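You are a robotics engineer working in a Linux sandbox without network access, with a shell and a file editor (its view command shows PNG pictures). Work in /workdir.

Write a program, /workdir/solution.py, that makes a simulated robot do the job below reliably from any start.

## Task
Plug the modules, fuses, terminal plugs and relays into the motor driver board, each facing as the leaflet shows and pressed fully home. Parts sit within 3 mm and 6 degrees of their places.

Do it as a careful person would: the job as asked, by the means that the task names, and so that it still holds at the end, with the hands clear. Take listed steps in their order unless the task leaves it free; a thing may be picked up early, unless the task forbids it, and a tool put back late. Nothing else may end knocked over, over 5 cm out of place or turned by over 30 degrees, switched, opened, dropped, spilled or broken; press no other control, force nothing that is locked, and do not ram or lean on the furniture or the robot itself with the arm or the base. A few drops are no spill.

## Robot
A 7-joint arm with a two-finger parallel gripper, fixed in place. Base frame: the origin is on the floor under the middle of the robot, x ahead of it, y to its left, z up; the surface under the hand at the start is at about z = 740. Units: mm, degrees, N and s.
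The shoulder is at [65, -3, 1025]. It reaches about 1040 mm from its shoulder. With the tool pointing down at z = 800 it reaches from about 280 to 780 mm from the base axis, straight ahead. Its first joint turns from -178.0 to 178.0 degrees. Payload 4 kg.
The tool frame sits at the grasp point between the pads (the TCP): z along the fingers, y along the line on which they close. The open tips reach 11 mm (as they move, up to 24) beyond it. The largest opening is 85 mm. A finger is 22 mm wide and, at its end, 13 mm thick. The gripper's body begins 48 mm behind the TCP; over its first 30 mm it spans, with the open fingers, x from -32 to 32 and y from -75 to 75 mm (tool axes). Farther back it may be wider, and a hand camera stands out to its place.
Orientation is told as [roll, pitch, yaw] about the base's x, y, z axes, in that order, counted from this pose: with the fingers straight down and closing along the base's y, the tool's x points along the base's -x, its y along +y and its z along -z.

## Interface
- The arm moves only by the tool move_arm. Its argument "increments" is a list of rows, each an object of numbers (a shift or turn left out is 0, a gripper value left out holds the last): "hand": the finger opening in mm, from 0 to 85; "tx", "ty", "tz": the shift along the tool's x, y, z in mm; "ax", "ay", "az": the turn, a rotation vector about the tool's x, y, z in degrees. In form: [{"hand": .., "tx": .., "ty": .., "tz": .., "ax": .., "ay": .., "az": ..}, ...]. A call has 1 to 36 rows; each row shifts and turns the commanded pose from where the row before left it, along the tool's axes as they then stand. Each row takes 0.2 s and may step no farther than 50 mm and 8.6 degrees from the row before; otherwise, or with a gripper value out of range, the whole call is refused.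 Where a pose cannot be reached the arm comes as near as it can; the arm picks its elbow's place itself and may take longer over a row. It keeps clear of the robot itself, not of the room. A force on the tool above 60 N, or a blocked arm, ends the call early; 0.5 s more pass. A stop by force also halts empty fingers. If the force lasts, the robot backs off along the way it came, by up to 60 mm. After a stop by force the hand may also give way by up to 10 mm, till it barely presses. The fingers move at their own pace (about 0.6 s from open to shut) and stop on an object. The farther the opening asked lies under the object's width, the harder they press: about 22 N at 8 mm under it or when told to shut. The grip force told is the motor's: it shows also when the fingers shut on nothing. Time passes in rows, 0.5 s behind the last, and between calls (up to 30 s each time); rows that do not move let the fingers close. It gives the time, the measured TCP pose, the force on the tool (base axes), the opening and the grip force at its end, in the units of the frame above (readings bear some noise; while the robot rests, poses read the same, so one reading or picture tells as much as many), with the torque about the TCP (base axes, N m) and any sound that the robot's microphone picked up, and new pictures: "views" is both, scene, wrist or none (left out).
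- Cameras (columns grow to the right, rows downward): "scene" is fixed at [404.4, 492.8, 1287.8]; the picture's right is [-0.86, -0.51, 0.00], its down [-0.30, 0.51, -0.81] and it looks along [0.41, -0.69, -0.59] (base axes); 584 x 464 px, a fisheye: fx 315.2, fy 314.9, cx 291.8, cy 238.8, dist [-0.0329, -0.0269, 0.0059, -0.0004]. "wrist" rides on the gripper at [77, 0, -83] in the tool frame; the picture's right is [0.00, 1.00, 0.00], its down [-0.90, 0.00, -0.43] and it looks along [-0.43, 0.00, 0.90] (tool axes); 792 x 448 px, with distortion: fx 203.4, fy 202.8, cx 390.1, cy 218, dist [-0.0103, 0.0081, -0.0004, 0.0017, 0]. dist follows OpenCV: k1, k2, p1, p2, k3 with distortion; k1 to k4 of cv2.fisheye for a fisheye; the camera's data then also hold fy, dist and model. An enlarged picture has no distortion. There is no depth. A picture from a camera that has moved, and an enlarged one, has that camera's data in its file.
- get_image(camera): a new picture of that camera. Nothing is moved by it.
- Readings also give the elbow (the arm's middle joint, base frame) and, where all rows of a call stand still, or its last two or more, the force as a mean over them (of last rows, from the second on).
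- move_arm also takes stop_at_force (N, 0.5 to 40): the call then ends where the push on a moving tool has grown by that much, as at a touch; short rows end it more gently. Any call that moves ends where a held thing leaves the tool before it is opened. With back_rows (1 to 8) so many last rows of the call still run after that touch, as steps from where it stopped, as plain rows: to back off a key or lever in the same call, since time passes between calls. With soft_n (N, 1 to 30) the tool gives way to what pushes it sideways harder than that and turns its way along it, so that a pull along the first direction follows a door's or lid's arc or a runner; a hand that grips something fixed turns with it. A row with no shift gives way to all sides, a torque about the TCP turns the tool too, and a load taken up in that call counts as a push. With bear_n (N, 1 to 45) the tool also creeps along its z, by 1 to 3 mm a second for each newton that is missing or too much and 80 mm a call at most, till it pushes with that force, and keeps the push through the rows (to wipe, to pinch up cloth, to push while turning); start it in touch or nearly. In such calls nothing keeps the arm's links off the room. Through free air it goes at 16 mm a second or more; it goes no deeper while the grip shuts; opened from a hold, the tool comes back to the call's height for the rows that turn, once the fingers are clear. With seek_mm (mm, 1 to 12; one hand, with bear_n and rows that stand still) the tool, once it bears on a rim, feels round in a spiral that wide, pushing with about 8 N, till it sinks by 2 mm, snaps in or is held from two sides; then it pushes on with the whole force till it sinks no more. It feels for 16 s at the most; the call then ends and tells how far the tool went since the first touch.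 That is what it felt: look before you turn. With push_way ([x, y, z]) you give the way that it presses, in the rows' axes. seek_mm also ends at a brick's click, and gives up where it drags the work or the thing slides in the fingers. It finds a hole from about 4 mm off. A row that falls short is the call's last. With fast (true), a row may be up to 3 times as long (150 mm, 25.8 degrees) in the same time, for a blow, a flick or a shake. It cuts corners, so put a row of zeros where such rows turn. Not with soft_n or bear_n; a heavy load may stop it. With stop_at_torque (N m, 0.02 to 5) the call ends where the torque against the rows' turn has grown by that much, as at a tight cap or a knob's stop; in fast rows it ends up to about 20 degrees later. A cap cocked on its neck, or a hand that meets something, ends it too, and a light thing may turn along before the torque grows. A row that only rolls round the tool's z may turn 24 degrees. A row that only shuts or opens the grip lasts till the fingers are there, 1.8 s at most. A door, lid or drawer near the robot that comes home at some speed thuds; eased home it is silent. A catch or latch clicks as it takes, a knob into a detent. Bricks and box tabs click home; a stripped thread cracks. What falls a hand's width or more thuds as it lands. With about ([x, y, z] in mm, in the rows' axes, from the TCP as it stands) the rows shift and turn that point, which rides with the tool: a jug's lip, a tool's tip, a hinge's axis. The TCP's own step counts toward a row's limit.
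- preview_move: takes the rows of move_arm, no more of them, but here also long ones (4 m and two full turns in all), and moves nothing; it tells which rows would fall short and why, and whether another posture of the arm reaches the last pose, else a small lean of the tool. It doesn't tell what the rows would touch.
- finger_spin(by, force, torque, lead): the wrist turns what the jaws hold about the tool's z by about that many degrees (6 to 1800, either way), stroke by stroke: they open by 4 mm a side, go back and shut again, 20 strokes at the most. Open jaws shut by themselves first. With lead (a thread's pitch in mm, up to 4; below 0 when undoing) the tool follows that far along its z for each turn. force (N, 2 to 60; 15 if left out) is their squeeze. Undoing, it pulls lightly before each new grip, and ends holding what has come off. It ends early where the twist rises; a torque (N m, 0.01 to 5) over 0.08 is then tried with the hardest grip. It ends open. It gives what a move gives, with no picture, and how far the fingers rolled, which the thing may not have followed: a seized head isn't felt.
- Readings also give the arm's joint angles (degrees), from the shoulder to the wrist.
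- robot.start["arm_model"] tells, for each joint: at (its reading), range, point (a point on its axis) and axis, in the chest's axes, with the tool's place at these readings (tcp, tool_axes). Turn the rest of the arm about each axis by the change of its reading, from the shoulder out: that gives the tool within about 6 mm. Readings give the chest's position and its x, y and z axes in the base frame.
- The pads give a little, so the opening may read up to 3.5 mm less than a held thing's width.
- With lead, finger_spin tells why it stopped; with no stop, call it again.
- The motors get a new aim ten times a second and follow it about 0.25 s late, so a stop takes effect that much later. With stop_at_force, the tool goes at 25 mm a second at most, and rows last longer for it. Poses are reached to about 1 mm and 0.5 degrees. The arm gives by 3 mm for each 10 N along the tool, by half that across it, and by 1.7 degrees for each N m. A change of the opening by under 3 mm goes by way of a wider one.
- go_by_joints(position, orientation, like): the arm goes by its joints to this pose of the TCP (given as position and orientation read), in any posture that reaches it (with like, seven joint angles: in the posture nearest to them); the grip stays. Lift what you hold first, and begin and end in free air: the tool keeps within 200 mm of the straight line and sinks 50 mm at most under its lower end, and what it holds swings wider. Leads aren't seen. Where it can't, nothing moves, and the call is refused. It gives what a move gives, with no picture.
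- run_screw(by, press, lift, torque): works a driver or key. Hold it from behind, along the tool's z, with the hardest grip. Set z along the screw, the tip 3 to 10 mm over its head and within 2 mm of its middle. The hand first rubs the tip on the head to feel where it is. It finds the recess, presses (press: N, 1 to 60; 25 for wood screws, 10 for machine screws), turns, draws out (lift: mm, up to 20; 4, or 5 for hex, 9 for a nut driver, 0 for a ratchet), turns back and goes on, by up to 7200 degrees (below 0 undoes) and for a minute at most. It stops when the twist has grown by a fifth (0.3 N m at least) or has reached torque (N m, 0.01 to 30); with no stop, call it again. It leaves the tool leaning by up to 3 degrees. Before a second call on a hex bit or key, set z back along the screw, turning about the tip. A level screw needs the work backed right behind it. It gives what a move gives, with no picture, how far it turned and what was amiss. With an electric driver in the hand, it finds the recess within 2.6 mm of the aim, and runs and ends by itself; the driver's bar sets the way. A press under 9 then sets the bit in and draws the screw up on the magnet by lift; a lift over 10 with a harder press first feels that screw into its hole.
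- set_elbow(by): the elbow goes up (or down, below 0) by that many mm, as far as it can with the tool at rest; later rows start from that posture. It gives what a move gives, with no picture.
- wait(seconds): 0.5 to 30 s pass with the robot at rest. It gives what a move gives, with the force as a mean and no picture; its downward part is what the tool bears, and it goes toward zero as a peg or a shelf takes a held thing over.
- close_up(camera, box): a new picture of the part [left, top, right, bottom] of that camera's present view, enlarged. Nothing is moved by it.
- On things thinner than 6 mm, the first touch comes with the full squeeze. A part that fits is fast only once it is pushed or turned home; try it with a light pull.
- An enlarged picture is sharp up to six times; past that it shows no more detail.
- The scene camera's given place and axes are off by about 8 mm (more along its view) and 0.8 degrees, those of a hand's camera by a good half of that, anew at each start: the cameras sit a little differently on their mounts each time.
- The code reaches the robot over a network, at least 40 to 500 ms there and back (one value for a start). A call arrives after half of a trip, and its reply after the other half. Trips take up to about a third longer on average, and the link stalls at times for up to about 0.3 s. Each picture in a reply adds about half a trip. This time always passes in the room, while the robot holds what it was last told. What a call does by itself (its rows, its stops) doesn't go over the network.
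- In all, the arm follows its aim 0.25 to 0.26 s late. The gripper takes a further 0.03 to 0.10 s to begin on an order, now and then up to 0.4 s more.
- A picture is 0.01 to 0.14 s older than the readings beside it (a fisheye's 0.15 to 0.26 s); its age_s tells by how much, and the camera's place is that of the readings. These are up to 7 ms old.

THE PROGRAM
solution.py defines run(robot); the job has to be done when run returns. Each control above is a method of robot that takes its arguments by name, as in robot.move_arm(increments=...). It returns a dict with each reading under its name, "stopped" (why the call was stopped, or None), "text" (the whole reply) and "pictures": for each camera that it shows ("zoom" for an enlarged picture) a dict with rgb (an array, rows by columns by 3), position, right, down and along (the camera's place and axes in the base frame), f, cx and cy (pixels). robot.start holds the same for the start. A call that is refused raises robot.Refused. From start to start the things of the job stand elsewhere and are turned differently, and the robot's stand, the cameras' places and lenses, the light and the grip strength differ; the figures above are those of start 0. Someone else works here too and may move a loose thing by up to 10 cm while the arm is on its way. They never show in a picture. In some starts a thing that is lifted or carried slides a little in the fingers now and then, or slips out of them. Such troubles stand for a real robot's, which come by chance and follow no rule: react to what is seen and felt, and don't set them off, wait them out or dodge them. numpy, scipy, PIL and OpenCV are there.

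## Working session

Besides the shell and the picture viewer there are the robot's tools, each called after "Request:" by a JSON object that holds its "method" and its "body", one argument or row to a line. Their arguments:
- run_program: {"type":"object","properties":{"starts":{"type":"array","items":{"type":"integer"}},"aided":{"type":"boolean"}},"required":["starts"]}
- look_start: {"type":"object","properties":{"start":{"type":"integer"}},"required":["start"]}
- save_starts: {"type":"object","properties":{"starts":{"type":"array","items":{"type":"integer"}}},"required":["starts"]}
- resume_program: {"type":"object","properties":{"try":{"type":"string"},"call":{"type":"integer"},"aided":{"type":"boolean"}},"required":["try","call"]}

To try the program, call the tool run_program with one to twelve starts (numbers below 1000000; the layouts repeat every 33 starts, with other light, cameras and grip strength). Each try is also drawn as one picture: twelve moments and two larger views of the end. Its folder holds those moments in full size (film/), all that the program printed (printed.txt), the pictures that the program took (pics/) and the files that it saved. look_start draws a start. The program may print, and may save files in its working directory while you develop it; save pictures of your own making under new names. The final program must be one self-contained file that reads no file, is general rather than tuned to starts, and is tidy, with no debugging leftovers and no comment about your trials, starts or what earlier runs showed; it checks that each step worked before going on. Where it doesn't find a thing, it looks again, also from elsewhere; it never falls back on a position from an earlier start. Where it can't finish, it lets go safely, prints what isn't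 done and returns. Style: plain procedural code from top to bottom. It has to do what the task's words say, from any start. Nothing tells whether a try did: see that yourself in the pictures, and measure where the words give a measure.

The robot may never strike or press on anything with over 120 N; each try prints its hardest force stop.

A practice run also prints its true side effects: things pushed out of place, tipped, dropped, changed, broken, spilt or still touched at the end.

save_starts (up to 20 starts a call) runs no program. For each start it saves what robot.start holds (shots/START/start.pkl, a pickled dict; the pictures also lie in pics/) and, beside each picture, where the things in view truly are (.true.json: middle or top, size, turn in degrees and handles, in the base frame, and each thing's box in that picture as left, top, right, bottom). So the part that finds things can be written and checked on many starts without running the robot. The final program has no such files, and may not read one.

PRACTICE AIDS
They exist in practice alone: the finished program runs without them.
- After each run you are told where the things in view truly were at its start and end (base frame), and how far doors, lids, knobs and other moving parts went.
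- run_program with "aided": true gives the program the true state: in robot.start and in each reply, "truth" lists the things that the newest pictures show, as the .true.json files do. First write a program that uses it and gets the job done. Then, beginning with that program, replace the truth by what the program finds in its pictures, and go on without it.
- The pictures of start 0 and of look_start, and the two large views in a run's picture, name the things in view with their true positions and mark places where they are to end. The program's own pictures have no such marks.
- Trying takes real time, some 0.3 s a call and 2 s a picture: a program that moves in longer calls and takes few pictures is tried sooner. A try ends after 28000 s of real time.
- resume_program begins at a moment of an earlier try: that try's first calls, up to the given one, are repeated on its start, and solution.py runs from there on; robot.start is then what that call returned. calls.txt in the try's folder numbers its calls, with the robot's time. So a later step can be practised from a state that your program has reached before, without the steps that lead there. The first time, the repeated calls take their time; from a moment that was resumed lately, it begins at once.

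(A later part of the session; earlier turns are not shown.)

```bash
cd /workdir; cat src/40_motion.py src/50_find.py
```

```text
# ---------------------------------------------------------------------------------------------
# Moving
# ---------------------------------------------------------------------------------------------

ROW_KEYS = ("tx", "ty", "tz", "ax", "ay", "az")


class Setback(Exception):
    """A step didn't work out; the part has to be looked at and planned for again."""


def note(reply):
    axes = Rotation.from_euler("xyz", reply["orientation"], degrees=True).as_matrix() @ TOOL_DOWN
    job.reading, job.tool = reply, make_pose(axes, reply["position"])
    if job.held is not None:
        job.held.pose = job.tool @ job.held.grip


def rows_through(poses):
    """The rows that take the commanded pose through the poses."""
    steps = inverse(np.array([job.aim] + list(poses[:-1]))) @ np.array(poses)
    turns = Rotation.from_matrix(steps[:, :3, :3]).as_rotvec(degrees=True)
    return [dict(zip(ROW_KEYS, map(float, row))) for row in np.c_[steps[:, :3, 3], turns]]


def straight(start, end, stride):
    """Poses on the straight way to `end`, at most `stride` mm and a quarter as many degrees apart."""
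    distance, angle = apart(start, end)
    count = max(1, int(np.ceil(max(distance / stride, angle / min(max(stride / 4, 1), 8)))))
    shares = np.arange(1, count + 1)[:, None] / count
    return list(twisted(start, np.zeros(3), shares * difference(start, end)))


def follow(poses, opening=None, **options):
    """Move through the poses, one row each; tells whether the arm went on to the end."""
    for first in range(0, len(poses), 36):
        way = np.array([job.aim] + list(poses[first:first + 36]))
        rows = rows_through(way[1:])
        if opening is not None:
            rows[0]["hand"] = float(opening)
        note(job.robot.move_arm(increments=rows, **options))
        if job.reading["stopped"]:
            fine = np.array([pose for pair in zip(way, way[1:]) for pose in straight(*pair, 0.3)])
            job.aim = fine[np.linalg.norm(fine[:, :3, 3] - job.tool[:3, 3], axis=1).argmin()]
            if apart(job.aim, job.tool)[0] > 2 or apart(job.aim, job.tool)[1] > 1:
                job.aim = job.tool
            return False
        job.aim = way[-1]
    return True


def correct_aim(gain):
    """Draw the estimate of the commanded pose towards the pose that the free tool has taken."""
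    job.aim = twisted(job.aim, np.zeros(3), gain * difference(job.aim, job.tool))


def slide(goal, stride=20, opening=None):
    """Move straight through free air."""
    arrived = follow(straight(job.aim, goal, stride) + [goal], opening)
    correct_aim(0.35)
    return arrived


def feel(goal, force, stride=2):
    """Move straight until something pushes back; tells whether it did."""
    return not follow(straight(job.aim, goal, stride), stop_at_force=force)


def set_fingers(opening, rows=4):
    follow([job.aim] * rows, opening)


def to_polar(pose, last_joint):
    """Radius, bearing and height about the shoulder, the tool's lean (2) and its roll."""
    x, y, z = pose[:3, 3] - job.shoulder
    bearing = np.degrees(np.arctan2(y, x))
    axes = turn("z", -bearing) @ pose[:3, :3]
    lean = unit(np.cross(-UP, axes[:, 2])) * np.arccos(np.clip(-axes[2, 2], -1, 1))
    level = Rotation.from_rotvec(-lean).as_matrix() @ axes
    roll = np.degrees(np.arctan2(level[1, 0], level[0, 0]))
    roll += 360 * np.round((last_joint - roll) / 360)
    return np.array([np.hypot(x, y), bearing, z, *np.degrees(lean[:2]), roll])


def from_polar(polar):
    radius, bearing, height = polar[:, :3].T
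    lean = Rotation.from_rotvec(np.c_[polar[:, 3:5], 0 * radius], degrees=True).as_matrix()
    frame = turn("z", bearing)
    return make_pose(frame @ lean @ turn("z", polar[:, 5] + 180) @ TOOL_DOWN,
                     job.shoulder + radius[:, None] * frame[:, :, 0] + height[:, None] * UP)


def row_lengths(poses):
    """How many full rows it takes from each pose to the next."""
    steps = inverse(poses[:-1]) @ poses[1:]
    return np.maximum(np.linalg.norm(steps[:, :3, 3], axis=1) / 46,
                      np.degrees(Rotation.from_matrix(steps[:, :3, :3]).magnitude()) / 7.9)


def route(stations):
    """Poses, a quarter of a row apart, through stations in polar form, slowing down at each."""
    poses = [from_polar(stations[0][None])[0]]
    for start, end in zip(stations, stations[1:]):
        shares = np.linspace(0, 1, 21)
        way = np.r_[0, np.cumsum(row_lengths(from_polar(start + shares[:, None] * (end - start))))]
        if way[-1] > 0.01:
            rows = int(np.ceil(way[-1] + 0.6))
            pace = np.repeat(np.r_[np.ones(rows - 1), 0.4], 4)
            shares = np.interp(np.cumsum(pace) / pace.sum() * way[-1], way, shares)
            poses += list(from_polar(start + shares[:, None] * (end - start)))
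    return np.array(poses)


def room_around(poses, openings, enough):
    """The least gap round the hand and what it holds, at each pose."""
    bodies = surroundings(but=job.held)
    boxes = np.r_[finger_boxes(min(openings), max(openings)), hand_boxes(max(openings))]
    gaps = clearance(poses, boxes, bodies, enough)
    if job.held is not None:
        solid = KINDS[job.held.name].solid
        gaps = np.minimum(gaps, clearance(poses @ job.held.grip, solid, bodies, enough))
    return gaps


def routes(goal):
    """Ways to a goal, the direct one first, then higher ones and those nearer to the robot."""
    start = to_polar(job.aim, job.reading["joint angles"][6])
    end = to_polar(goal, posture(goal[None])[0][0, 6])
    yield [start, end]
    for height in job.table - job.shoulder[2] + np.array([95, 130, 180, 250]):
        above = [np.r_[polar[:2], max(polar[2], height), polar[3:]] for polar in (start, end)]
        yield [start, *above, end]
        upright = [np.r_[np.clip(polar[0], 380, 520), polar[1], height, 0, 0, polar[5]]
                   for polar in above]
        yield [start, above[0], upright[0], above[1], end]
        yield [start, above[0], upright[1], above[1], end]
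        yield [start, above[0], *upright, above[1], end]


def falls_short(poses):
    """Whether the arm itself says that it couldn't follow the poses."""
    picks = np.unique(np.linspace(0, len(poses) - 1, 36).round().astype(int))
    try:
        reply = job.robot.preview_move(increments=rows_through([poses[pick] for pick in picks]))
    except job.robot.Refused:
        return True
    return "would fall short" in reply


def travel(goal, opening=None):
    """Go to a pose on a way that is free and within reach."""
    openings = [job.reading["opening"]] + [opening] * (opening is not None)
    margin = 14
    for stations in routes(goal):
        poses = route(stations)
        if len(poses) < 2:
            return slide(goal, opening=opening)
        gaps, way = room_around(poses, openings, margin), np.r_[0, np.cumsum(row_lengths(poses))]
        needed = np.minimum(np.minimum(gaps[0] + 3 * way, gaps[-1] + 3 * way[::-1]), margin) - 3
        if (gaps < needed).any() or not np.isfinite(posture(poses[4::2])[1]).all():
            continue
        rows = list(poses[4::4])
        if falls_short(rows):
            continue
        arrived = follow(rows + [goal], opening)
        distance, angle = apart(job.tool, goal)
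        correct_aim(0.8 if distance < 4 and angle < 2 else 1)
        if not arrived or distance > 8 or angle > 4:
            raise Setback(f"the arm was stopped on its way ({job.reading['stopped']})")
        return
    raise Setback("there is no free way for the arm")


# ---------------------------------------------------------------------------------------------
# Finding the board, the leaflet and the parts
# ---------------------------------------------------------------------------------------------

ON_TABLE = np.diag([0.0, 0, 1, 1, 1, 0])  # the twists that keep a thing flat on the table
SIGHT_ANGLE = 12  # between the tool's axis and the line of sight to what is looked at
PART_COLOURS = sorted({COLOUR[kind.colour] for kind in KINDS.values()})


def aimed(heading, slant, point, distance, roll=0):
    """Tool poses in which the camera sees a point from a distance, clear of the fingers.

    The line of sight leans by `slant` towards `heading` (the top of the picture), by `roll` aside.
    """
    axes = turn("z", heading + 180) @ turn("y", slant) @ turn("x", roll) @ TOOL_DOWN
    eyes = point - distance * axes[..., 2]
    axes = axes @ turn("y", SIGHT_ANGLE)
    return make_pose(axes, eyes - axes @ job.mount[:3, 3])


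def bearing_of(point):
    x, y, _ = point - job.shoulder
    return np.degrees(np.arctan2(y, x))


def survey(round_):
    """Pictures of the whole table from high above; each round has other points of view."""
    stations = [(bearing, 430, 0) for bearing in (58, 7, -44)]
    stations += [(bearing, 740, 17) for bearing in (-30, -5, 20, 45)]
    rise = max(job.table + 350 - job.aim[2, 3], 0) * (job.leaflet is None)
    slide(shifted(job.aim, rise * UP), 30)
    views = []
    for bearing, radius, slant in stations[::1 if bearing_of(job.tool[:3, 3]) > 0 else -1]:
        point = job.shoulder + radius * turn("z", bearing + 9 * np.sin(2 * round_))[:, 0]
        point[2] = job.table
        pose = aimed(bearing + 30 * np.sin(2 * round_), slant + 6 * round_, point, 450 + 2 * slant)
        try:
            travel(pose, 85)
        except Setback:
            continue
        views.append(look(point, 480))
    return views


def commonest_colour(views):
    """The colour that most of the pictures' pixels have."""
    pixels = np.vstack([view.rgb[::6, ::6].reshape(-1, 3) for view in views])
    logs = np.log(pixels + 8)
    hues = logs[:, [0, 2]] - logs[:, [1]]
    alike = np.ones(len(pixels), bool)
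    for radius in (0.15, 0.08, 0.05):
        alike = np.linalg.norm(hues - np.median(hues[alike], axis=0), axis=1) < radius
    return np.median(pixels[alike], axis=0)


def grid(length, width, spacing):
    """Points that fill a rectangle round the origin."""
    xs, ys = (np.linspace(-size / 2, size / 2, int(size / spacing) + 2) for size in (length, width))
    return np.array([(x, y, 0) for x in xs for y in ys])


def rim(length, width, spacing):
    return edge_points(np.array([box(0, 0, length, width, 0, 0)]), spacing)[0]


def fit_standing(marks, views, height):
    """The pose of a large thing that faces the robot more or less.

    A mark is some of its points, a colour (None for any but the table's), and +1 if the points
    have that colour or -1 if they don't.
    """
    layers = []
    for view in views:
        tone = tones(cv2.resize(view.rgb, None, fx=0.5, fy=0.5, interpolation=cv2.INTER_AREA))
        table = likeness(tone, COLOUR["table"])
        lens = np.diag([view.focal / 2, view.focal / 2, 1])
        lens[:2, 2] = (view.centre + 0.5) / 2 + 0.5
        for points, colour, sign in marks:
            values = 2 - table if colour is None else likeness(tone, COLOUR[colour]) - table - 1
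            values = cv2.GaussianBlur(np.clip(values, -1, 1), (0, 0), 1)
            layers.append((lens @ inverse(view.camera)[:3], points, np.pad(sign * values, 1)))

    def score(poses):
        total = np.zeros(len(poses))
        for projection, points, values in layers:
            matrix = projection @ poses
            image = np.swapaxes(matrix[:, :, :3] @ points.T + matrix[:, :, 3:], 1, 2)
            total += lookup(values, image[..., :2] / np.maximum(image[..., 2:], 1)).sum(1)
        return total

    positions = job.random.uniform([380, -350, height], [950, 450, height], (2500, 3))
    poses = make_pose(turn("z", job.random.uniform(-140, -40, len(positions))), positions)
    stages = [(60, 5, 8, 30), (20, 10, 3, 10), (6, 20, 0.8, 3)]
    return climb(score, poses, np.zeros(3), stages, ON_TABLE)[0][0]


def find_board(views):
    marks = [(np.r_[grid(260, 160, 30), rim(274, 174, 15)], "board", 1),
             (rim(286, 186, 15), "board", -1)]
    for low, high in FIXTURE.boxes[:2]:
        centre, (length, width, _) = np.r_[(low + high)[:2] / 2, high[2]], high - low
        marks += [(centre + rim(length - 10, width - 10, 20), "tray", 1),
                  (centre + rim(length + 10, width + 10, 20), "tray", -1)]
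    return fit_standing(marks, views, job.table + BOARD_HEIGHT)


def find_leaflet(views):
    sheet = make_pose(turn("x", 90 - LEAFLET_LEAN)) @ make_pose(position=[0, LEAFLET_LENGTH / 2, 0])
    inner, outer = (rim(LEAFLET_WIDTH + grow, LEAFLET_LENGTH + grow, 10) for grow in (-8, 14))
    face = grid(LEAFLET_WIDTH - 30, LEAFLET_LENGTH - 30, 45)
    marks = [(place(sheet, inner[inner[:, 1] < 60]), "white", 1), (place(sheet, face), None, 1),
             (place(sheet, outer[outer[:, 1] < 60]), None, -1)]
    return fit_standing(marks, views, job.table)


@lru_cache(maxsize=None)
def printed_outlines():
    """Points on the outlines that are printed round the sockets, and the lines' directions."""
    boxes = [box(x, y, *SOCKETS[KINDS[name].socket][3:], 0, 0) for _, name, x, y in PLACES]
    points, _, along = edge_points(np.array(boxes), 2.5)
    return points, along


def outlines_in_view(view, board):
    points = place(board, printed_outlines()[0])
    sockets = FIXTURE.boxes[-len(PLACES):] + [[-0.6, -0.6, 0], [0.6, 0.6, 0]]
    blockers = [(board, sockets), (view.tool, finger_boxes(view.opening, view.opening))]
    return inside(view, project(view, points), 10) & ~hidden(blockers, view.camera[:3, 3], points)


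def apparent_board(view):
    """The board's pose as this one view shows it."""
    red = np.log(view.rgb[..., 0] + 20)
    lines = np.minimum(cv2.morphologyEx(red, cv2.MORPH_TOPHAT, np.ones((7, 7), np.uint8)), 0.6)
    lines = cv2.GaussianBlur(lines, (0, 0), 1.8) - cv2.GaussianBlur(lines, (0, 0), 6)
    points = printed_outlines()[0][outlines_in_view(view, job.board)][::2]

    def score(poses):
        world = points @ np.swapaxes(poses[:, :3, :3], 1, 2) + poses[:, None, :3, 3]
        return lookup(lines, project(view, world)).sum(1)

    twists = job.random.normal(size=(8000, 6)) * [0, 0, 0.01, 7, 7, 7]
    return climb(score, twisted(job.board, np.zeros(3), twists), np.zeros(3),
                 [(60, 8, 0.5, 2), (10, 20, 0.3, 0.7)])[0][0]


def match_outlines(view, board, reach):
    """The outline points that show in a view, their pixels and the lines' normals there."""
    seen = outlines_in_view(view, board)
    points, along = (values[seen] for values in printed_outlines())
    pixels, normals = image_normals(view, place(board, points), along @ board[:3, :3].T)
    lines = profiles(np.ascontiguousarray(view.rgb[..., 0]), pixels, normals, reach + 3)
    offsets, merit = best_peaks(lines[:, 3:-3], lines[:, 3:-3] - (lines[:, 6:] + lines[:, :-6]) / 2)
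    clear = merit > 8
    return points[clear], (pixels + offsets[:, None] * normals)[clear], normals[clear]


def calibrate(views, boards, height=None):
    """Fit the camera's mount and the board's pose to the print; gives the share that agrees.

    `boards` is where the board seems to be in each view, `height` its height if that is known.
    """
    def board_pose(values):
        return twisted(job.board, np.zeros(3), np.r_[0, 0, values[6:10]])

    def misses(values, matches):
        jitters = values[10:].reshape(-1, 3)
        errors = []
        for view, jitter, (points, pixels, normals) in zip(views, jitters, matches):
            camera = shifted(mounted(view.told, values[:6]), jitter)
            seen = project(view, place(board_pose(values), points), camera)
            errors.append(((seen - pixels) * normals).sum(1))
        return errors

    def residuals(values, matches):
        off_level = 0 if height is None else board_pose(values)[2, 3] - height
        errors = np.concatenate(misses(values, matches))
        return np.r_[errors / (1 + (errors / tolerance) ** 2) ** 0.25, 6 * values[10:], 9 * off_level]

    values = np.r_[job.mount_error, np.zeros(4 + 3 * len(views))]
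    for reach, tolerance in ((4, 2.0), (3, 0.6), (3, 0.4)):
        matches = [match_outlines(view, board, reach) for view, board in zip(views, boards)]
        scales = np.r_[[0.01] * 3, [1] * 3, 0.01, np.ones(len(values) - 7)]
        values = least_squares(residuals, values, x_scale=scales, args=(matches,), max_nfev=25).x
        for view in views:
            view.camera = mounted(view.told, values[:6])
        boards = [shifted(board_pose(values), -jitter) for jitter in values[10:].reshape(-1, 3)]
    shares = [np.mean(abs(errors) < 1) for errors in misses(values, matches)]
    job.mount_error, job.board = values[:6], board_pose(values)
    job.table = job.board[2, 3] - BOARD_HEIGHT
    return np.array(shares)


def view_poses(point, distance, but=None):
    """Free poses from which the camera sees a point, their directions of view and their costs."""
    heading, slant, roll = np.array(list(itertools.product(
        range(-135, 136, 15), range(-45, 46, 15), range(-40, 41, 20))), float).T
    poses = aimed(bearing_of(point) + heading, slant, point, distance, roll)
    directions = unit(point - (poses @ job.mount)[:, :3, 3])
    angles, strain = posture(poses)
    lowest = place_many(poses, corners(finger_boxes(85, 85)).reshape(-1, 3))[..., 2].min(1)
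    usable = np.isfinite(strain) & (directions[:, 2] < -0.55) & (lowest > job.table + 52)
    usable[usable] = room_around(poses[usable], [85], 20) > 14
    poses, directions, angles, strain = (values[usable] for values in (poses, directions, angles, strain))
    costs = strain + abs(angles - job.reading["joint angles"]).max(1) / 60
    for body_pose, boxes in surroundings(but)[1:]:
        for aside in np.r_[np.eye(3), -np.eye(3)[:2]] * 7:
            origin = place(inverse(body_pose), point + aside)
            if not ((origin > boxes[:, 0]) & (origin < boxes[:, 1])).all(1).any():
                costs += 0.7 * (cast(boxes, origin, -directions @ body_pose[:3, :3])[0] < distance)
    return poses, directions, costs


def place_many(poses, points):
    return points @ np.swapaxes(poses[:, :3, :3], 1, 2) + poses[:, None, :3, 3]


def look_anew(point, span, earlier, but=None, distance=190, wish=None):
    """A view of a point from another direction than the earlier ones, if possible along `wish`."""
    poses, directions, costs = (np.concatenate(values) for values in zip(
        view_poses(point, distance, but), view_poses(point, distance + 70, but)))
    costs += 1.5 * (np.linalg.norm((poses @ job.mount)[:, :3, 3] - point, axis=1) > distance + 30)
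    for view in earlier:
        cosines = directions @ unit(point - view.camera[:3, 3])
        costs += np.maximum(58 - np.degrees(np.arccos(np.clip(cosines, -1, 1))), 0) / 8
    if wish is not None:
        costs -= 4 * directions @ wish
    for choice in np.argsort(costs)[:40:5]:
        try:
            travel(poses[choice], 85)
        except Setback:
            continue
        return look(point, span)
    raise Setback("it can't be seen from near by")


def board_views(round_):
    """Views of the board from all round."""
    views = []
    for x, heading, slant in ((-50, -110, -28), (-50, -70, 30), (50, -25, 14), (0, 10, -18),
                              (50, 70, 30), (50, 110, -28)):
        point = place(job.board, np.array([x, 0.0, 0]))
        try:
            travel(aimed(heading + 15 * round_, slant - 5 * round_, point, 215))
        except Setback:
            continue
        views.append(look(point, 150))
    return views


def sightings(views):
    """Patches in the views that no known thing explains: their place and their colours' areas."""
    found = []
    for view in views:
        paint_backdrop(view)
        scale = pixels_per_mm(view, on_level(view, np.array([[396.0, 224.0]]), job.table)[0])
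        maps = evidence(view, PART_COLOURS, 2.5 * scale)
        stack = np.array([maps[colour] for colour in PART_COLOURS])
        mask = cv2.GaussianBlur(stack.max(0), (0, 0), 1.6 * scale) > 1.0
        count, labels = cv2.connectedComponents(mask.astype(np.uint8))
        for label in range(1, count):
            rows, columns = np.nonzero(labels == label)
            centre = np.array([[columns.mean(), rows.mean()]])
            point = on_level(view, centre, job.table + 9)[0]
            cell = pixels_per_mm(view, point) ** -2
            radius = np.linalg.norm((point - job.shoulder)[:2])
            if 25 < len(rows) * cell < 3500 and 150 < radius < 950 and on_table(point):
                values = stack[:, rows, columns]
                areas = ((values > values.max(0) - 0.3) & (values > 1)).sum(1) * cell
                found.append((point, areas))
    spots = []
    for point, areas in sorted(found, key=lambda patch: -patch[1].sum()):
        near = [spot for spot in spots if np.linalg.norm(spot.points[0] - point) < 24]
        if near:
            near[0].points.append(point)
            near[0].areas = near[0].areas + areas
        else:
            spots.append(SimpleNamespace(points=[point], areas=areas))
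    for spot in spots:
        spot.point = np.mean(spot.points, axis=0)
        pixels = [project(view, spot.point) for view in views]
        chances = sum(inside(view, pixel, 4) and lookup(view.backdrop, pixel) != ANY_COLOUR
                      for view, pixel in zip(views, pixels))
        spot.areas = dict(zip(PART_COLOURS, spot.areas / max(chances, 1)))
    return spots


def on_table(point):
    """Whether a point lies on the stretch of the table round the board."""
    x, y, _ = place(inverse(job.board), point)
    return abs(x) < 590 and -400 < y < 420


def free_spots(near, but=None):
    """Points on the table within easy reach, the roomiest and nearest first."""
    points = grid(400, 1000, 20) + [500, job.board[1, 3], job.table]
    radii = np.linalg.norm((points - job.shoulder)[:, :2], axis=1)
    points = points[(radii > 340) & (radii < 640)]
    probe = np.array([box(0, 0, 1, 1, 0, 40)])
    gaps = clearance(make_pose(position=points), probe, surroundings(but)[1:], 90)
    return points[np.argsort(np.linalg.norm(points - near, axis=1) - 15 * gaps)]


def feel_table():
    """The table's height, from a light touch of the shut fingers."""
    spot = free_spots(job.tool[:3, 3])[0]
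    touch = make_pose(turn("z", bearing_of(spot) + 180) @ TOOL_DOWN, spot + tip_reach(0) * UP)
    travel(shifted(touch, 60 * UP), 0)
    slide(shifted(touch, 6 * UP))
    touched = feel(shifted(touch, -6 * UP), 3, stride=0.7)
    height = job.tool[2, 3] - tip_reach(0)
    slide(shifted(touch, 60 * UP))
    return height if touched and abs(height - job.table) < 3 else job.table
```

```bash
cd /workdir; for f in dev/lib.py dev/x_common.py dev/x_truth.py dev/x1.py dev/x2.py dev/t7.py dev/t2.py dev/build.sh; do echo "#### $f"; cat $f; done
```

```text
#### dev/lib.py
import glob,sys,json,pickle,time
sys.path.insert(0,'/workdir/dev')
for _f in sorted(glob.glob('/workdir/src/*.py')):
    exec(compile(open(_f).read(),_f,'exec'),globals())
from mont import mont
np.set_printoptions(precision=2,suppress=True,linewidth=200)
def truth(s): return json.load(open(f'/workdir/shots/{s}/pics/000_scene.true.json'))['things']
def overlay(view,name,pose,up=2,size=None,col=(255,255,0),im=None):
    kind=KINDS[name]; pts,_,_=edge_points(kind.boxes,0.25)
    o=place(inverse(pose),view.camera[:3,3]); d=pts-o
    ok=np.concatenate([(1-np.minimum(cast(kind.boxes,o,q)[0],1))*np.linalg.norm(q,axis=1)<.15 for q in np.array_split(d,len(d)//2000+1)])
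    if im is None: im=cv2.resize((255*(np.clip(view.rgb[:,:,::-1],0,255)/255.)**.7).astype(np.uint8),None,fx=up,fy=up,interpolation=cv2.INTER_CUBIC)
    q=((project(view,place(pose,pts[ok]))+.5)*up-.5).round().astype(int); k=(q>=0).all(1)&(q<im.shape[1::-1]).all(1); im[q[k,1],q[k,0]]=col
    if size:
        m=(q.min(0)+q.max(0))//2; im=cv2.getRectSubPix(im,size,(float(m[0]),float(m[1])))
    return im
def loadv(f,cal=True):
    v=pickle.load(open(f,'rb')); v.rgb=v.rgb.astype(np.float32); v.backdrop=None
    if cal: v.camera=mounted(v.told,job.mount_error)
    return v
def loadjob(d):
    for k,v in pickle.load(open(d+'/job.pkl','rb')).items(): setattr(job,k,v)
    job.random=np.random.default_rng(0); job.shoulder=np.array([60.,0,1025]); job.loose=[]; job.fitted=[]; job.held=None; job.reading={'opening':85,'joint angles':[0,30,0,90,0,60,0]}
def kname(n): return next(k for k in KINDS if all(w in n for w in k.split()))
def bgr(v): return np.clip(v.rgb[:,:,::-1],0,255).astype(np.uint8).copy()
#### dev/x_common.py

import pickle, time
np.set_printoptions(precision=2,suppress=True,linewidth=200)
def LOG(*a):
    with open('log.txt','a') as f: print(*a,file=f)
def savev(name,view):
    v=SimpleNamespace(**{k:x for k,x in vars(view).items() if k not in('backdrop','blockers','rgb')}); v.rgb=view.rgb.round().clip(0,255).astype(np.uint8)
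    pickle.dump(v,open(name+'.pkl','wb'))
def init3(robot):
    job.robot=robot; job.held=None; note(robot.start); job.aim=job.tool
    job.shoulder=np.array([60.,0,1025]); job.random=np.random.default_rng(0)
    w=robot.start['pictures']['wrist']
    job.lens=SimpleNamespace(size=np.array([792,448]),focal=w['f'],centre=np.array([w['cx'],w['cy']]))
    job.mount=inverse(job.tool)@camera_pose(w)
    job.mount_error=np.array([-7.40390361e-04, 1.89824299e-03, 2.08241968e-03, -1.04796379e+00,-3.49993248e+00,  6.12537733e+00])
    job.board=make_pose(turn('z',-90.087),[565.083,-24.896,753.128]); job.table=739.55; job.leaflet=make_pose(turn('z',-90),[745,-25,740]); job.loose=[]; job.fitted=[]
    job.table_colour=np.array([168.78,141.56,113.62])
def view_pose(target,dist,yaw,tilt):
    R=turn('z',yaw)@turn('y',25.4-tilt)@TOOL_DOWN
    return make_pose(R,np.array(target)-R@np.array([-0.429,0,0.903])*dist-R@np.array([77,0,-83.]))
def R_(tag):
    r=job.reading; LOG(tag,'t %.1f'%r['time'],'pos',r['position'],r['orientation'],'F',r['ft_force'],'T',r['torque'],'open',r['opening'],r['finger_force'],'stop',r['stopped'],[l for l in r['text'].split('\n') if l.split(':')[0] not in ('time','position','orientation','ft_force','torque','opening','finger_force','joint angles','elbow','chest position','chest axes')])
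def init(robot):
    job.robot=robot; job.held=None; note(robot.start); job.aim=job.tool
    job.shoulder=np.array([60.,0,1025]); job.random=np.random.default_rng(0)
    w=robot.start['pictures']['wrist']
    job.lens=SimpleNamespace(size=np.array([792,448]),focal=w['f'],centre=np.array([w['cx'],w['cy']]))
    job.mount=inverse(job.tool)@camera_pose(w); job.mount_error=np.zeros(6)
    job.board=None; job.table=740.; job.leaflet=None; job.loose=[]; job.fitted=[]
def kname(n):
    return next(k for k in KINDS if all(w in n for w in k.split()))
#### dev/x_truth.py

TRUTH={(279, 365, 1007): [('plug-in relay', [622.0, 499.0, 761.0]), ('plug-in relay', [408.0, 157.0, 761.0]), ('plug-in relay', [775.0, -301.0, 761.0]), ('stepper driver', [441.0, 103.0, 751.0]), ('stepper driver', [743.0, 451.0, 751.0]), ('wide terminal plug', [535.0, 283.0, 751.0]), ('wide terminal plug', [569.0, -75.0, 754.0]), ('wide terminal plug', [715.0, -222.0, 750.0]), ('display module', [461.0, -81.0, 749.0]), ('processor module', [727.0, 256.0, 747.0]), ('narrow terminal plug', [703.0, 472.0, 750.0]), ('red blade fuse', [673.0, 368.0, 746.0]), ('brown blade fuse', [455.0, 6.0, 742.0]), ('grey blade fuse', [468.0, 241.0, 742.0])], (265, 376, 1069): [('plug-in relay', [767.0, 406.0, 761.0]), ('plug-in relay', [619.0, 556.0, 761.0]), ('plug-in relay', [538.0, -66.0, 765.0]), ('stepper driver', [489.0, 129.0, 751.0]), ('stepper driver', [465.0, 294.0, 751.0]), ('stepper driver', [622.0, -63.0, 755.0]), ('wide terminal plug', [446.0, 413.0, 750.0]), ('wide terminal plug', [600.0, -311.0, 750.0]), ('wide terminal plug', [422.0, -131.0, 750.0]), ('display module', [562.0, -127.0, 755.0]), ('processor module', [392.0, 309.0, 747.0]), ('narrow terminal plug', [774.0, 284.0, 750.0]), ('red blade fuse', [429.0, 515.0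, 742.0]), ('brown blade fuse', [705.0, -249.0, 742.0]), ('grey blade fuse', [640.0, 410.0, 746.0])], (419, 286, 1018): [('plug-in relay', [697.0, 177.0, 761.0]), ('plug-in relay', [676.0, 37.0, 761.0]), ('plug-in relay', [393.0, -17.0, 761.0]), ('stepper driver', [388.0, 197.0, 751.0]), ('stepper driver', [528.0, 441.0, 751.0]), ('stepper driver', [461.0, -376.0, 751.0]), ('wide terminal plug', [591.0, 438.0, 750.0]), ('wide terminal plug', [547.0, -207.0, 754.0]), ('wide terminal plug', [357.0, -142.0, 750.0]), ('display module', [607.0, -171.0, 753.0]), ('processor module', [360.0, 110.0, 747.0]), ('narrow terminal plug', [707.0, 324.0, 750.0]), ('red blade fuse', [546.0, 318.0, 746.0]), ('brown blade fuse', [667.0, -187.0, 742.0]), ('grey blade fuse', [744.0, 301.0, 742.0])], (452, 85, 1049): [('plug-in relay', [725.0, 377.0, 761.0]), ('plug-in relay', [590.0, 247.0, 758.0]), ('plug-in relay', [349.0, -297.0, 761.0]), ('stepper driver', [603.0, 339.0, 755.0]), ('stepper driver', [381.0, -64.0, 751.0]), ('stepper driver', [411.0, -285.0, 751.0]), ('wide terminal plug', [591.0, 294.0, 754.0]), ('wide terminal plug', [677.0, -68.0, 750.0]), ('wide terminal plug', [683.0, 13.0, 750.0]), ('display module', [729.0, -336.0, 749.0]), ('processor module', [680.0, 221.0, 747.0]), ('narrow terminal plug', [504.0, 153.0, 754.0]), ('red blade fuse', [473.0, 236.0, 744.0]), ('brown blade fuse', [644.0, -185.0, 745.0]), ('grey blade fuse', [684.0, 152.0, 742.0])], (522, 152, 984): [('plug-in relay', [497.0, 367.0, 765.0]), ('plug-in relay', [419.0, 262.0, 761.0]), ('plug-in relay', [691.0, 272.0, 751.0]), ('stepper driver', [792.0, 479.0, 751.0]), ('stepper driver', [380.0, 469.0, 751.0]), ('stepper driver', [699.0, 53.0, 747.0]), ('wide terminal plug', [665.0, 444.0, 750.0]), ('wide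 terminal plug', [656.0, -128.0, 750.0]), ('display module', [505.0, -187.0, 749.0]), ('processor module', [326.0, 431.0, 747.0]), ('red blade fuse', [429.0, 372.0, 742.0]), ('brown blade fuse', [590.0, -45.0, 746.0]), ('grey blade fuse', [593.0, 440.0, 746.0])], (423, 200, 1064): [('plug-in relay', [734.0, 366.0, 761.0]), ('plug-in relay', [552.0, 252.0, 765.0]), ('plug-in relay', [377.0, 45.0, 761.0]), ('stepper driver', [483.0, 416.0, 755.0]), ('stepper driver', [713.0, 228.0, 751.0]), ('stepper driver', [532.0, -104.0, 751.0]), ('wide terminal plug', [392.0, 178.0, 750.0]), ('wide terminal plug', [438.0, -33.0, 750.0]), ('wide terminal plug', [688.0, -131.0, 750.0]), ('display module', [712.0, 114.0, 749.0]), ('processor module', [692.0, 428.0, 747.0]), ('narrow terminal plug', [448.0, 280.0, 750.0]), ('red blade fuse', [364.0, 276.0, 742.0]), ('brown blade fuse', [476.0, -260.0, 745.0]), ('grey blade fuse', [421.0, 90.0, 742.0])], (168, 406, 992): [('plug-in relay', [490.0, 481.0, 765.0]), ('plug-in relay', [382.0, 161.0, 761.0]), ('plug-in relay', [369.0, 88.0, 761.0]), ('stepper driver', [518.0, 420.0, 755.0]), ('stepper driver', [383.0, 428.0, 751.0]), ('wide terminal plug', [392.0, 229.0, 750.0]), ('wide terminal plug', [640.0, -276.0, 750.0]), ('wide terminal plug', [304.0, -115.0, 750.0]), ('display module', [554.0, -241.0, 749.0]), ('processor module', [768.0, 394.0, 747.0]), ('narrow terminal plug', [588.0, 423.0, 749.0]), ('red blade fuse', [435.0, 327.0, 742.0]), ('brown blade fuse', [404.0, -20.0, 742.0]), ('grey blade fuse', [596.0, 466.0, 746.0])], (351, 297, 1015): [('plug-in relay', [702.0, 92.0, 761.0]), ('plug-in relay', [687.0, 14.0, 761.0]), ('plug-in relay', [431.0, -229.0, 761.0]), ('stepper driver', [459.0, 225.0, 747.0]), ('stepper driver', [557.0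, 367.0, 751.0]), ('stepper driver', [449.0, -131.0, 747.0]), ('wide terminal plug', [476.0, 181.0, 750.0]), ('wide terminal plug', [590.0, -196.0, 750.0]), ('wide terminal plug', [711.0, -106.0, 750.0]), ('display module', [601.0, -381.0, 749.0]), ('processor module', [711.0, 380.0, 747.0]), ('narrow terminal plug', [556.0, 134.0, 750.0]), ('red blade fuse', [748.0, 241.0, 742.0]), ('brown blade fuse', [499.0, -359.0, 746.0]), ('grey blade fuse', [365.0, -16.0, 742.0])], (275, 369, 1055): [('plug-in relay', [369.0, 191.0, 761.0]), ('plug-in relay', [760.0, 317.0, 761.0]), ('plug-in relay', [602.0, -155.0, 757.0]), ('stepper driver', [745.0, 383.0, 751.0]), ('stepper driver', [478.0, 7.0, 751.0]), ('stepper driver', [462.0, -296.0, 751.0]), ('wide terminal plug', [749.0, 173.0, 750.0]), ('wide terminal plug', [550.0, -408.0, 750.0]), ('wide terminal plug', [435.0, 8.0, 750.0]), ('display module', [742.0, -170.0, 749.0]), ('processor module', [479.0, 369.0, 747.0]), ('narrow terminal plug', [497.0, 307.0, 750.0]), ('red blade fuse', [682.0, 265.0, 746.0]), ('brown blade fuse', [741.0, -315.0, 742.0]), ('grey blade fuse', [591.0, 264.0, 746.0])], (543, 15, 1005): [('plug-in relay', [384.0, 103.0, 761.0]), ('plug-in relay', [348.0, 254.0, 761.0]), ('plug-in relay', [491.0, -181.0, 765.0]), ('stepper driver', [692.0, 383.0, 751.0]), ('stepper driver', [598.0, 390.0, 755.0]), ('stepper driver', [695.0, -220.0, 751.0]), ('wide terminal plug', [605.0, 288.0, 749.0]), ('wide terminal plug', [368.0, -13.0, 750.0]), ('wide terminal plug', [713.0, -154.0, 750.0]), ('display module', [440.0, 38.0, 749.0]), ('processor module', [454.0, 358.0, 746.0]), ('narrow terminal plug', [456.0, 485.0, 750.0]), ('red blade fuse', [388.0, 505.0, 742.0]), ('brown blade fuse', [694.0, -35.0, 742.0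]), ('grey blade fuse', [663.0, 308.0, 742.0])], (179, 394, 1012): [('plug-in relay', [381.0, 282.0, 761.0]), ('plug-in relay', [695.0, 549.0, 761.0]), ('plug-in relay', [698.0, 32.0, 761.0]), ('stepper driver', [480.0, 477.0, 755.0]), ('stepper driver', [452.0, 408.0, 751.0]), ('stepper driver', [785.0, -45.0, 751.0]), ('wide terminal plug', [433.0, 567.0, 750.0]), ('wide terminal plug', [601.0, -234.0, 750.0]), ('wide terminal plug', [554.0, -237.0, 750.0]), ('display module', [679.0, -64.0, 749.0]), ('processor module', [648.0, 347.0, 750.0]), ('narrow terminal plug', [692.0, 203.0, 750.0]), ('red blade fuse', [378.0, 231.0, 742.0]), ('brown blade fuse', [485.0, -135.0, 746.0])], (479, 78, 1092): [('plug-in relay', [521.0, 255.0, 761.0]), ('plug-in relay', [473.0, 172.0, 761.0]), ('plug-in relay', [406.0, -52.0, 761.0]), ('stepper driver', [662.0, 408.0, 751.0]), ('stepper driver', [421.0, 344.0, 751.0]), ('stepper driver', [719.0, -254.0, 747.0]), ('wide terminal plug', [725.0, 85.0, 750.0]), ('wide terminal plug', [866.0, -273.0, 750.0]), ('wide terminal plug', [726.0, -125.0, 750.0]), ('display module', [477.0, -30.0, 749.0]), ('processor module', [443.0, 84.0, 747.0]), ('narrow terminal plug', [516.0, 379.0, 745.0]), ('red blade fuse', [581.0, 370.0, 746.0]), ('brown blade fuse', [459.0, -300.0, 742.0]), ('grey blade fuse', [659.0, 172.0, 751.0])], (482, -252, 1014): [('plug-in relay', [476.0, 256.0, 754.0]), ('plug-in relay', [433.0, -1.0, 761.0]), ('plug-in relay', [680.0, -33.0, 761.0]), ('stepper driver', [734.0, 287.0, 751.0]), ('stepper driver', [807.0, 305.0, 751.0]), ('stepper driver', [697.0, -128.0, 751.0]), ('wide terminal plug', [420.0, 76.0, 750.0]), ('wide terminal plug', [523.0, -75.0, 755.0]), ('wide terminal plug', [694.0, 87.0, 750.0]), ('display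 module', [591.0, -301.0, 749.0]), ('processor module', [395.0, 342.0, 747.0]), ('narrow terminal plug', [427.0, 202.0, 750.0]), ('red blade fuse', [744.0, 371.0, 742.0]), ('brown blade fuse', [649.0, -309.0, 742.0]), ('grey blade fuse', [535.0, 245.0, 744.0])], (508, -73, 1033): [('plug-in relay', [333.0, 233.0, 761.0]), ('plug-in relay', [588.0, 267.0, 765.0]), ('plug-in relay', [452.0, -187.0, 761.0]), ('stepper driver', [692.0, 314.0, 751.0]), ('stepper driver', [808.0, 369.0, 751.0]), ('stepper driver', [714.0, -32.0, 751.0]), ('wide terminal plug', [403.0, 83.0, 750.0]), ('wide terminal plug', [391.0, -45.0, 750.0]), ('wide terminal plug', [550.0, -204.0, 754.0]), ('display module', [604.0, -257.0, 754.0]), ('processor module', [405.0, 5.0, 747.0]), ('narrow terminal plug', [366.0, 69.0, 750.0]), ('red blade fuse', [427.0, 370.0, 742.0]), ('brown blade fuse', [541.0, -302.0, 742.0]), ('grey blade fuse', [439.0, 258.0, 742.0])], (480, 51, 1079): [('plug-in relay', [383.0, 185.0, 761.0]), ('plug-in relay', [516.0, 247.0, 761.0]), ('plug-in relay', [429.0, -154.0, 761.0]), ('stepper driver', [607.0, 181.0, 749.0]), ('stepper driver', [454.0, -114.0, 751.0]), ('wide terminal plug', [656.0, 271.0, 754.0]), ('wide terminal plug', [570.0, -373.0, 750.0]), ('wide terminal plug', [498.0, 63.0, 750.0]), ('display module', [719.0, 18.0, 751.0]), ('processor module', [477.0, 138.0, 747.0]), ('red blade fuse', [701.0, 223.0, 746.0]), ('brown blade fuse', [476.0, 16.0, 742.0]), ('grey blade fuse', [386.0, 133.0, 742.0])], (459, 33, 1028): [('plug-in relay', [522.0, 280.0, 760.0]), ('plug-in relay', [415.0, 464.0, 761.0]), ('plug-in relay', [694.0, -142.0, 761.0]), ('stepper driver', [420.0, 142.0, 751.0]), ('stepper driver', [677.0, 372.0, 751.0]), ('stepper driver', [707.0, 20.0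, 751.0]), ('wide terminal plug', [497.0, 399.0, 755.0]), ('wide terminal plug', [529.0, -139.0, 754.0]), ('wide terminal plug', [706.0, -51.0, 750.0]), ('display module', [620.0, -350.0, 749.0]), ('processor module', [416.0, 292.0, 747.0]), ('narrow terminal plug', [415.0, 370.0, 750.0]), ('red blade fuse', [684.0, 266.0, 742.0]), ('brown blade fuse', [429.0, -333.0, 742.0]), ('grey blade fuse', [722.0, 193.0, 742.0])], (543, 10, 1007): [('plug-in relay', [728.0, 203.0, 761.0]), ('plug-in relay', [420.0, 127.0, 761.0]), ('plug-in relay', [554.0, -200.0, 753.0]), ('stepper driver', [509.0, 335.0, 755.0]), ('stepper driver', [459.0, -3.0, 751.0]), ('stepper driver', [459.0, -224.0, 747.0]), ('wide terminal plug', [526.0, 212.0, 754.0]), ('wide terminal plug', [619.0, -196.0, 750.0]), ('wide terminal plug', [365.0, -63.0, 750.0]), ('display module', [682.0, -288.0, 749.0]), ('processor module', [415.0, -143.0, 747.0]), ('narrow terminal plug', [371.0, 185.0, 750.0]), ('red blade fuse', [464.0, 92.0, 744.0]), ('brown blade fuse', [427.0, -331.0, 742.0]), ('grey blade fuse', [826.0, 221.0, 742.0])], (479, -171, 1006): [('plug-in relay', [738.0, 222.0, 751.0]), ('plug-in relay', [451.0, 262.0, 761.0]), ('plug-in relay', [567.0, -77.0, 765.0]), ('stepper driver', [852.0, 426.0, 751.0]), ('stepper driver', [469.0, -106.0, 751.0]), ('wide terminal plug', [840.0, 314.0, 750.0]), ('wide terminal plug', [622.0, 4.0, 747.0]), ('wide terminal plug', [765.0, -129.0, 750.0]), ('display module', [730.0, -43.0, 749.0]), ('processor module', [759.0, 336.0, 747.0]), ('narrow terminal plug', [470.0, 472.0, 750.0]), ('red blade fuse', [401.0, 255.0, 742.0]), ('brown blade fuse', [700.0, -124.0, 746.0]), ('grey blade fuse', [588.0, 407.0, 746.0])], (459, 27, 1086): [('plug-in relay', [547.0,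 392.0, 761.0]), ('plug-in relay', [846.0, 434.0, 761.0]), ('plug-in relay', [561.0, -264.0, 761.0]), ('stepper driver', [653.0, 281.0, 749.0]), ('stepper driver', [530.0, 464.0, 751.0]), ('stepper driver', [779.0, 105.0, 747.0]), ('wide terminal plug', [507.0, 94.0, 750.0]), ('wide terminal plug', [773.0, 38.0, 750.0]), ('wide terminal plug', [748.0, -96.0, 754.0]), ('display module', [513.0, 159.0, 749.0]), ('processor module', [534.0, 218.0, 747.0]), ('narrow terminal plug', [540.0, 300.0, 750.0]), ('red blade fuse', [765.0, 162.0, 745.0]), ('brown blade fuse', [648.0, -178.0, 746.0]), ('grey blade fuse', [697.0, 349.0, 746.0])], (370, -316, 1064): [('plug-in relay', [634.0, 89.0, 761.0]), ('plug-in relay', [703.0, 165.0, 754.0]), ('plug-in relay', [740.0, -40.0, 761.0]), ('stepper driver', [734.0, 3.0, 750.0]), ('stepper driver', [581.0, 287.0, 755.0]), ('stepper driver', [395.0, -326.0, 751.0]), ('wide terminal plug', [472.0, -51.0, 750.0]), ('wide terminal plug', [744.0, -423.0, 750.0]), ('wide terminal plug', [462.0, -299.0, 750.0]), ('display module', [678.0, -448.0, 749.0]), ('processor module', [772.0, 133.0, 747.0]), ('narrow terminal plug', [474.0, -98.0, 750.0]), ('red blade fuse', [765.0, 211.0, 742.0]), ('brown blade fuse', [470.0, -162.0, 742.0]), ('grey blade fuse', [721.0, 236.0, 742.0])]}
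#### dev/x1.py
def grab(name,c,closing,depth):
    kind=KINDS[name]; c=np.array(c,float); az=np.degrees(np.arctan2(c[1],c[0]-60)); vs=[]
    for dy in (-50,50):
        travel(view_pose(c,190,az+180+dy,35),85); v=look(c,70); paint_backdrop(v); vs.append(v)
    f=search_pose(name,vs,c,4); LOG(name,f.agreement,f.match,f.lead,f.pose[:3,3])
    w=np.ptp(kind.grips[0][:,closing]); best=None
    for s in (1,-1):
        y=s*np.eye(3)[closing]; g=make_pose(np.array([np.cross(y,-UP),y,-UP]).T,kind.grips[0].mean(0)*[1,1,0]+UP*(kind.height-depth+tip_reach(w)))
        cost=posture((f.pose@g)[None])[1][0]+posture((job.board@g@make_pose(position=[0,0,-40]))[None])[1][0]
        if best is None or cost<best[0]: best=cost,g
    g=best[1]; goal=f.pose@g
    travel(shifted(goal,45*UP),w+14); slide(shifted(goal,15*UP)); slide(shifted(goal,14*UP)); feel(goal,6,4); R_('at'); set_fingers(max(0,w-10)); R_('shut')
    part=SimpleNamespace(name=name,pose=f.pose,point=c); grip=inverse(job.tool)@f.pose; grip[:3,3]+=(g@np.eye(4))[:3,3]*0
    part.grip=inverse(g); part.grip[[0,2],3]=grip[[0,2],3]; job.held=part
    slide(shifted(goal,60*UP)); R_('lifted'); return part
def inhand(part,tag):
    kind=KINDS[part.name]; v=look(place(part.pose,kind.middle),60); paint_backdrop(v,part); savev(tag,v)
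    p,a=fit_edges(part.name,part.pose,[v],prior=(part.pose,np.diag([3000.]*3+[4.]*3)))
    d=difference(part.grip,inverse(job.tool)@p); LOG('inhand',np.degrees(d[:3]),d[3:],a); part.grip=inverse(job.tool)@p; part.pose=p
def rel(part,seat):
    d=difference(np.eye(4),inverse(seat)@part.pose); return 'part-seat',np.degrees(d[:3]),d[3:]
def put(part,idx,tag):
    kind=KINDS[part.name]; _,_,x,y=PLACES[idx]; seat=job.board@make_pose(position=[x,y,SOCKETS[kind.socket][2]])
    goal=lambda h,dx=0,dy=0: seat@make_pose(position=[dx,dy,h])@inverse(part.grip)
    travel(goal(kind.pin_length+25)); slide(goal(kind.pin_length+4)); inhand(part,tag+'a')
    for k in range(3): slide(goal(kind.pin_length+1.5)); LOG(*rel(part,seat))
    for h in np.arange(kind.pin_length,-7.1,-1):
        follow([goal(h)]*3); R_('h %.1f'%h); LOG('     ',*rel(part,seat))
        if job.reading['ft_force'][2]>28 or job.reading['stopped']: break
    savev(tag+'b',look(place(part.pose,kind.middle),60))
    slide(shifted(job.tool,0.5*UP)); R_('eased'); job.held=None; set_fingers(job.reading['opening']+12); R_('open'); slide(shifted(job.aim,60*UP)); savev(tag+'c',look(seat[:3,3]+5*UP,70))
    job.fitted.append(part); LOG('seat',place(seat,kind.middle))
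def run(robot):
    init3(robot)
    for g in ([{'tz':-20}]*3,[{'tx':-500},{'tx':-500}],[{'az':170},{'az':170},{'az':170}],[{'tx':300},{'tx':100}]):
        r=robot.preview_move(increments=g); LOG({k:v for k,v in r.items() if k!='pictures'})
    put(grab('stepper driver',[381,-64,751],1,9),2,'drv')
    put(grab('wide plug',[677,-68,750],1,9),8,'plug')
    put(grab('relay',[349,-297,761],0,20),12,'rel')
#### dev/x2.py
def run(robot):
    init(robot); T=min(TRUTH.items(),key=lambda kv:np.linalg.norm(np.array(kv[0])-job.tool[:3,3]))[1]
    vs=survey(0)
    for i,v in enumerate(vs): savev(f's{i}',v)
    job.table_colour=commonest_colour(vs); job.board=find_board(vs); job.leaflet=find_leaflet(vs); LOG(job.board[:3,3],job.leaflet[:3,3],job.reading['time'])
    job.loose=[SimpleNamespace(name=kname(n),pose=None,point=np.array(c,float)) for n,c in T]
    bs=board_views(0)
    for i,v in enumerate(bs): savev(f'b{i}',v)
    LOG(len(vs),len(bs))
    LOG(calibrate(bs,[apparent_board(v) for v in bs]),np.degrees(job.mount_error[:3]),job.mount_error[3:],job.board[:3,3],job.table,job.reading['time'])
    for v in vs: v.camera=mounted(v.told,job.mount_error)
    job.leaflet=find_leaflet(vs)
    h=feel_table(); R_('felt %.2f'%h)
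    LOG(calibrate(bs,[job.board]*len(bs),h+BOARD_HEIGHT),np.degrees(job.mount_error[:3]),job.mount_error[3:],job.board[:3,3],job.table,job.reading['time'])
    p=place(job.leaflet@make_pose(turn('x',63)),np.array([135,55,0.]))
    try:
        travel(aimed(0,45,p,260),85); savev('leaf',look(p,110))
    except Setback as e: LOG('leaf',e)
    todo=list(range(len(T)))
    while todo:
        i=min(todo,key=lambda i:np.linalg.norm(job.loose[i].point-job.tool[:3,3])); todo.remove(i); part=job.loose[i]; vv=[]
        for k in range(2):
            try: vv.append(look_anew(part.point,80,vv,part)); savev(f'p{i:02d}_{k}',vv[-1])
            except Setback as e: LOG(i,'FAIL',e)
        LOG(i,part.name,part.point,[np.round(unit(part.point-v.camera[:3,3]),2) for v in vv],job.reading['time'],job.reading['joint angles'])
    pickle.dump({k:getattr(job,k) for k in ('board','leaflet','table','mount_error','table_colour','mount','lens')},open('job.pkl','wb'))
#### dev/t7.py
from lib import *
import os
def do(d):
    s=int(d.split('start')[1]); loadjob(d); T=[t for t in truth(s) if t['name']!='leaflet']; out={}
    job.leaflet=find_leaflet([loadv(f) for f in sorted(glob.glob(d+'/s?.pkl'))])
    for i,t in enumerate(T):
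        name=kname(t['name']); vs=[loadv(f'{d}/p{i:02d}_{k}.pkl') for k in range(2)]
        for v in vs: paint_backdrop(v)
        f=search_pose(name,vs,np.array(t['centre'])+job.random.normal(size=3)*3,5); out[i]=f
        e=place(f.pose,KINDS[name].middle)-t['centre']; tilt=np.degrees(np.arccos(f.pose[2,2])); yaw=np.degrees(np.arctan2(f.pose[1,0],f.pose[0,0])); dy=(yaw-t['yaw']+180)%360-180
        if KINDS[name].symmetric: dy=(dy+90)%180-90
        bad=np.linalg.norm(e)>1.8 or abs(tilt-t['tilt'])>3 or (abs(dy)>3 and abs(f.pose[2,0])<.8)
        f.bad=bad
        if bad or f.lead<25 or f.match<1 or f.agreement<.5: print(s,i,name,e,'tilt %.0f/%d dyaw %.0f agree %.2f match %.2f lead %.0f'%(tilt,t['tilt'],dy,f.agreement,f.match,f.lead),'BAD'*int(bad),flush=True)
    pickle.dump(out,open(d+'/fits.pkl','wb'))
if __name__=='__main__':
    from multiprocessing import Pool
    for k in KINDS: silhouettes(k)
    Pool(2).map(do,sys.argv[1:] or sorted(glob.glob('runs/01[12]_*')),1)
#### dev/t2.py
from lib import *
job.random=np.random.default_rng(0); job.reading=dict(opening=85); job.mount_error=np.zeros(6); job.shoulder=np.array([60.,0,1025])
def V(f):
    d=pickle.load(open(f,'rb')); job.tool=make_pose(Rotation.from_euler('xyz',d['ori'],degrees=True).as_matrix()@TOOL_DOWN,d['pos']); v=make_view(d['pic']); return v
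ims=[]
for s in (4,7,9,12):
    job.table=740; job.loose=[]; job.fitted=[]
    vs=[V(f'runs/005_start{s}/s{i}.pkl') for i in range(6)]
    job.table_colour=commonest_colour(vs); t0=time.time()
    job.board=find_board(vs); t1=time.time(); job.leaflet=find_leaflet(vs)
    T=truth(s); yaw=lambda p: np.degrees(np.arctan2(p[1,0],p[0,0]))
    print(s,job.table_colour,job.board[:3,3],yaw(job.board),'leaf',place(job.leaflet,np.array([0,96.5,0])),yaw(job.leaflet),T[-1]['centre'],T[-1]['yaw'],t1-t0,time.time()-t1)
    for sp in sightings(vs):
        d=[np.linalg.norm(sp.point[:2]-t['centre'][:2]) for t in T]; t=T[np.argmin(d)]
        print('  ',sp.point[:2].round(),len(sp.points),{list(COLOURS)[c]:int(a) for c,a in sp.areas.items() if a>5},(t['name'],round(min(d))) if min(d)<25 else '---')
    im=vs[4].rgb[:,:,::-1].astype(np.uint8).copy(); e=cv2.morphologyEx(vs[4].backdrop,cv2.MORPH_GRADIENT,np.ones((2,2)))>0; im[e]=(255,255,0); ims.append(im)
mont(ims,2)
job.mount_error=np.zeros(6); job.table=740; job.board=make_pose(turn('z',-90.6),[568,-21,753.6])
vs=[V(f'runs/004_start3/b{i:02d}.pkl') for i in (0,5,10,15,20,24)]
t0=time.time(); B=[apparent_board(v) for v in vs]; print([b[:3,3] for b in B],time.time()-t0)
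print(calibrate(vs,B),np.degrees(job.mount_error[:3]),job.mount_error[3:],job.board[:3,3],time.time()-t0)
#### dev/build.sh
#!/bin/bash
# usage: build.sh [extra files]  -> solution.py
cd /workdir; cat src/*.py "$@" > solution.py; python3 -m py_compile solution.py && echo built $(wc -l < solution.py)
```

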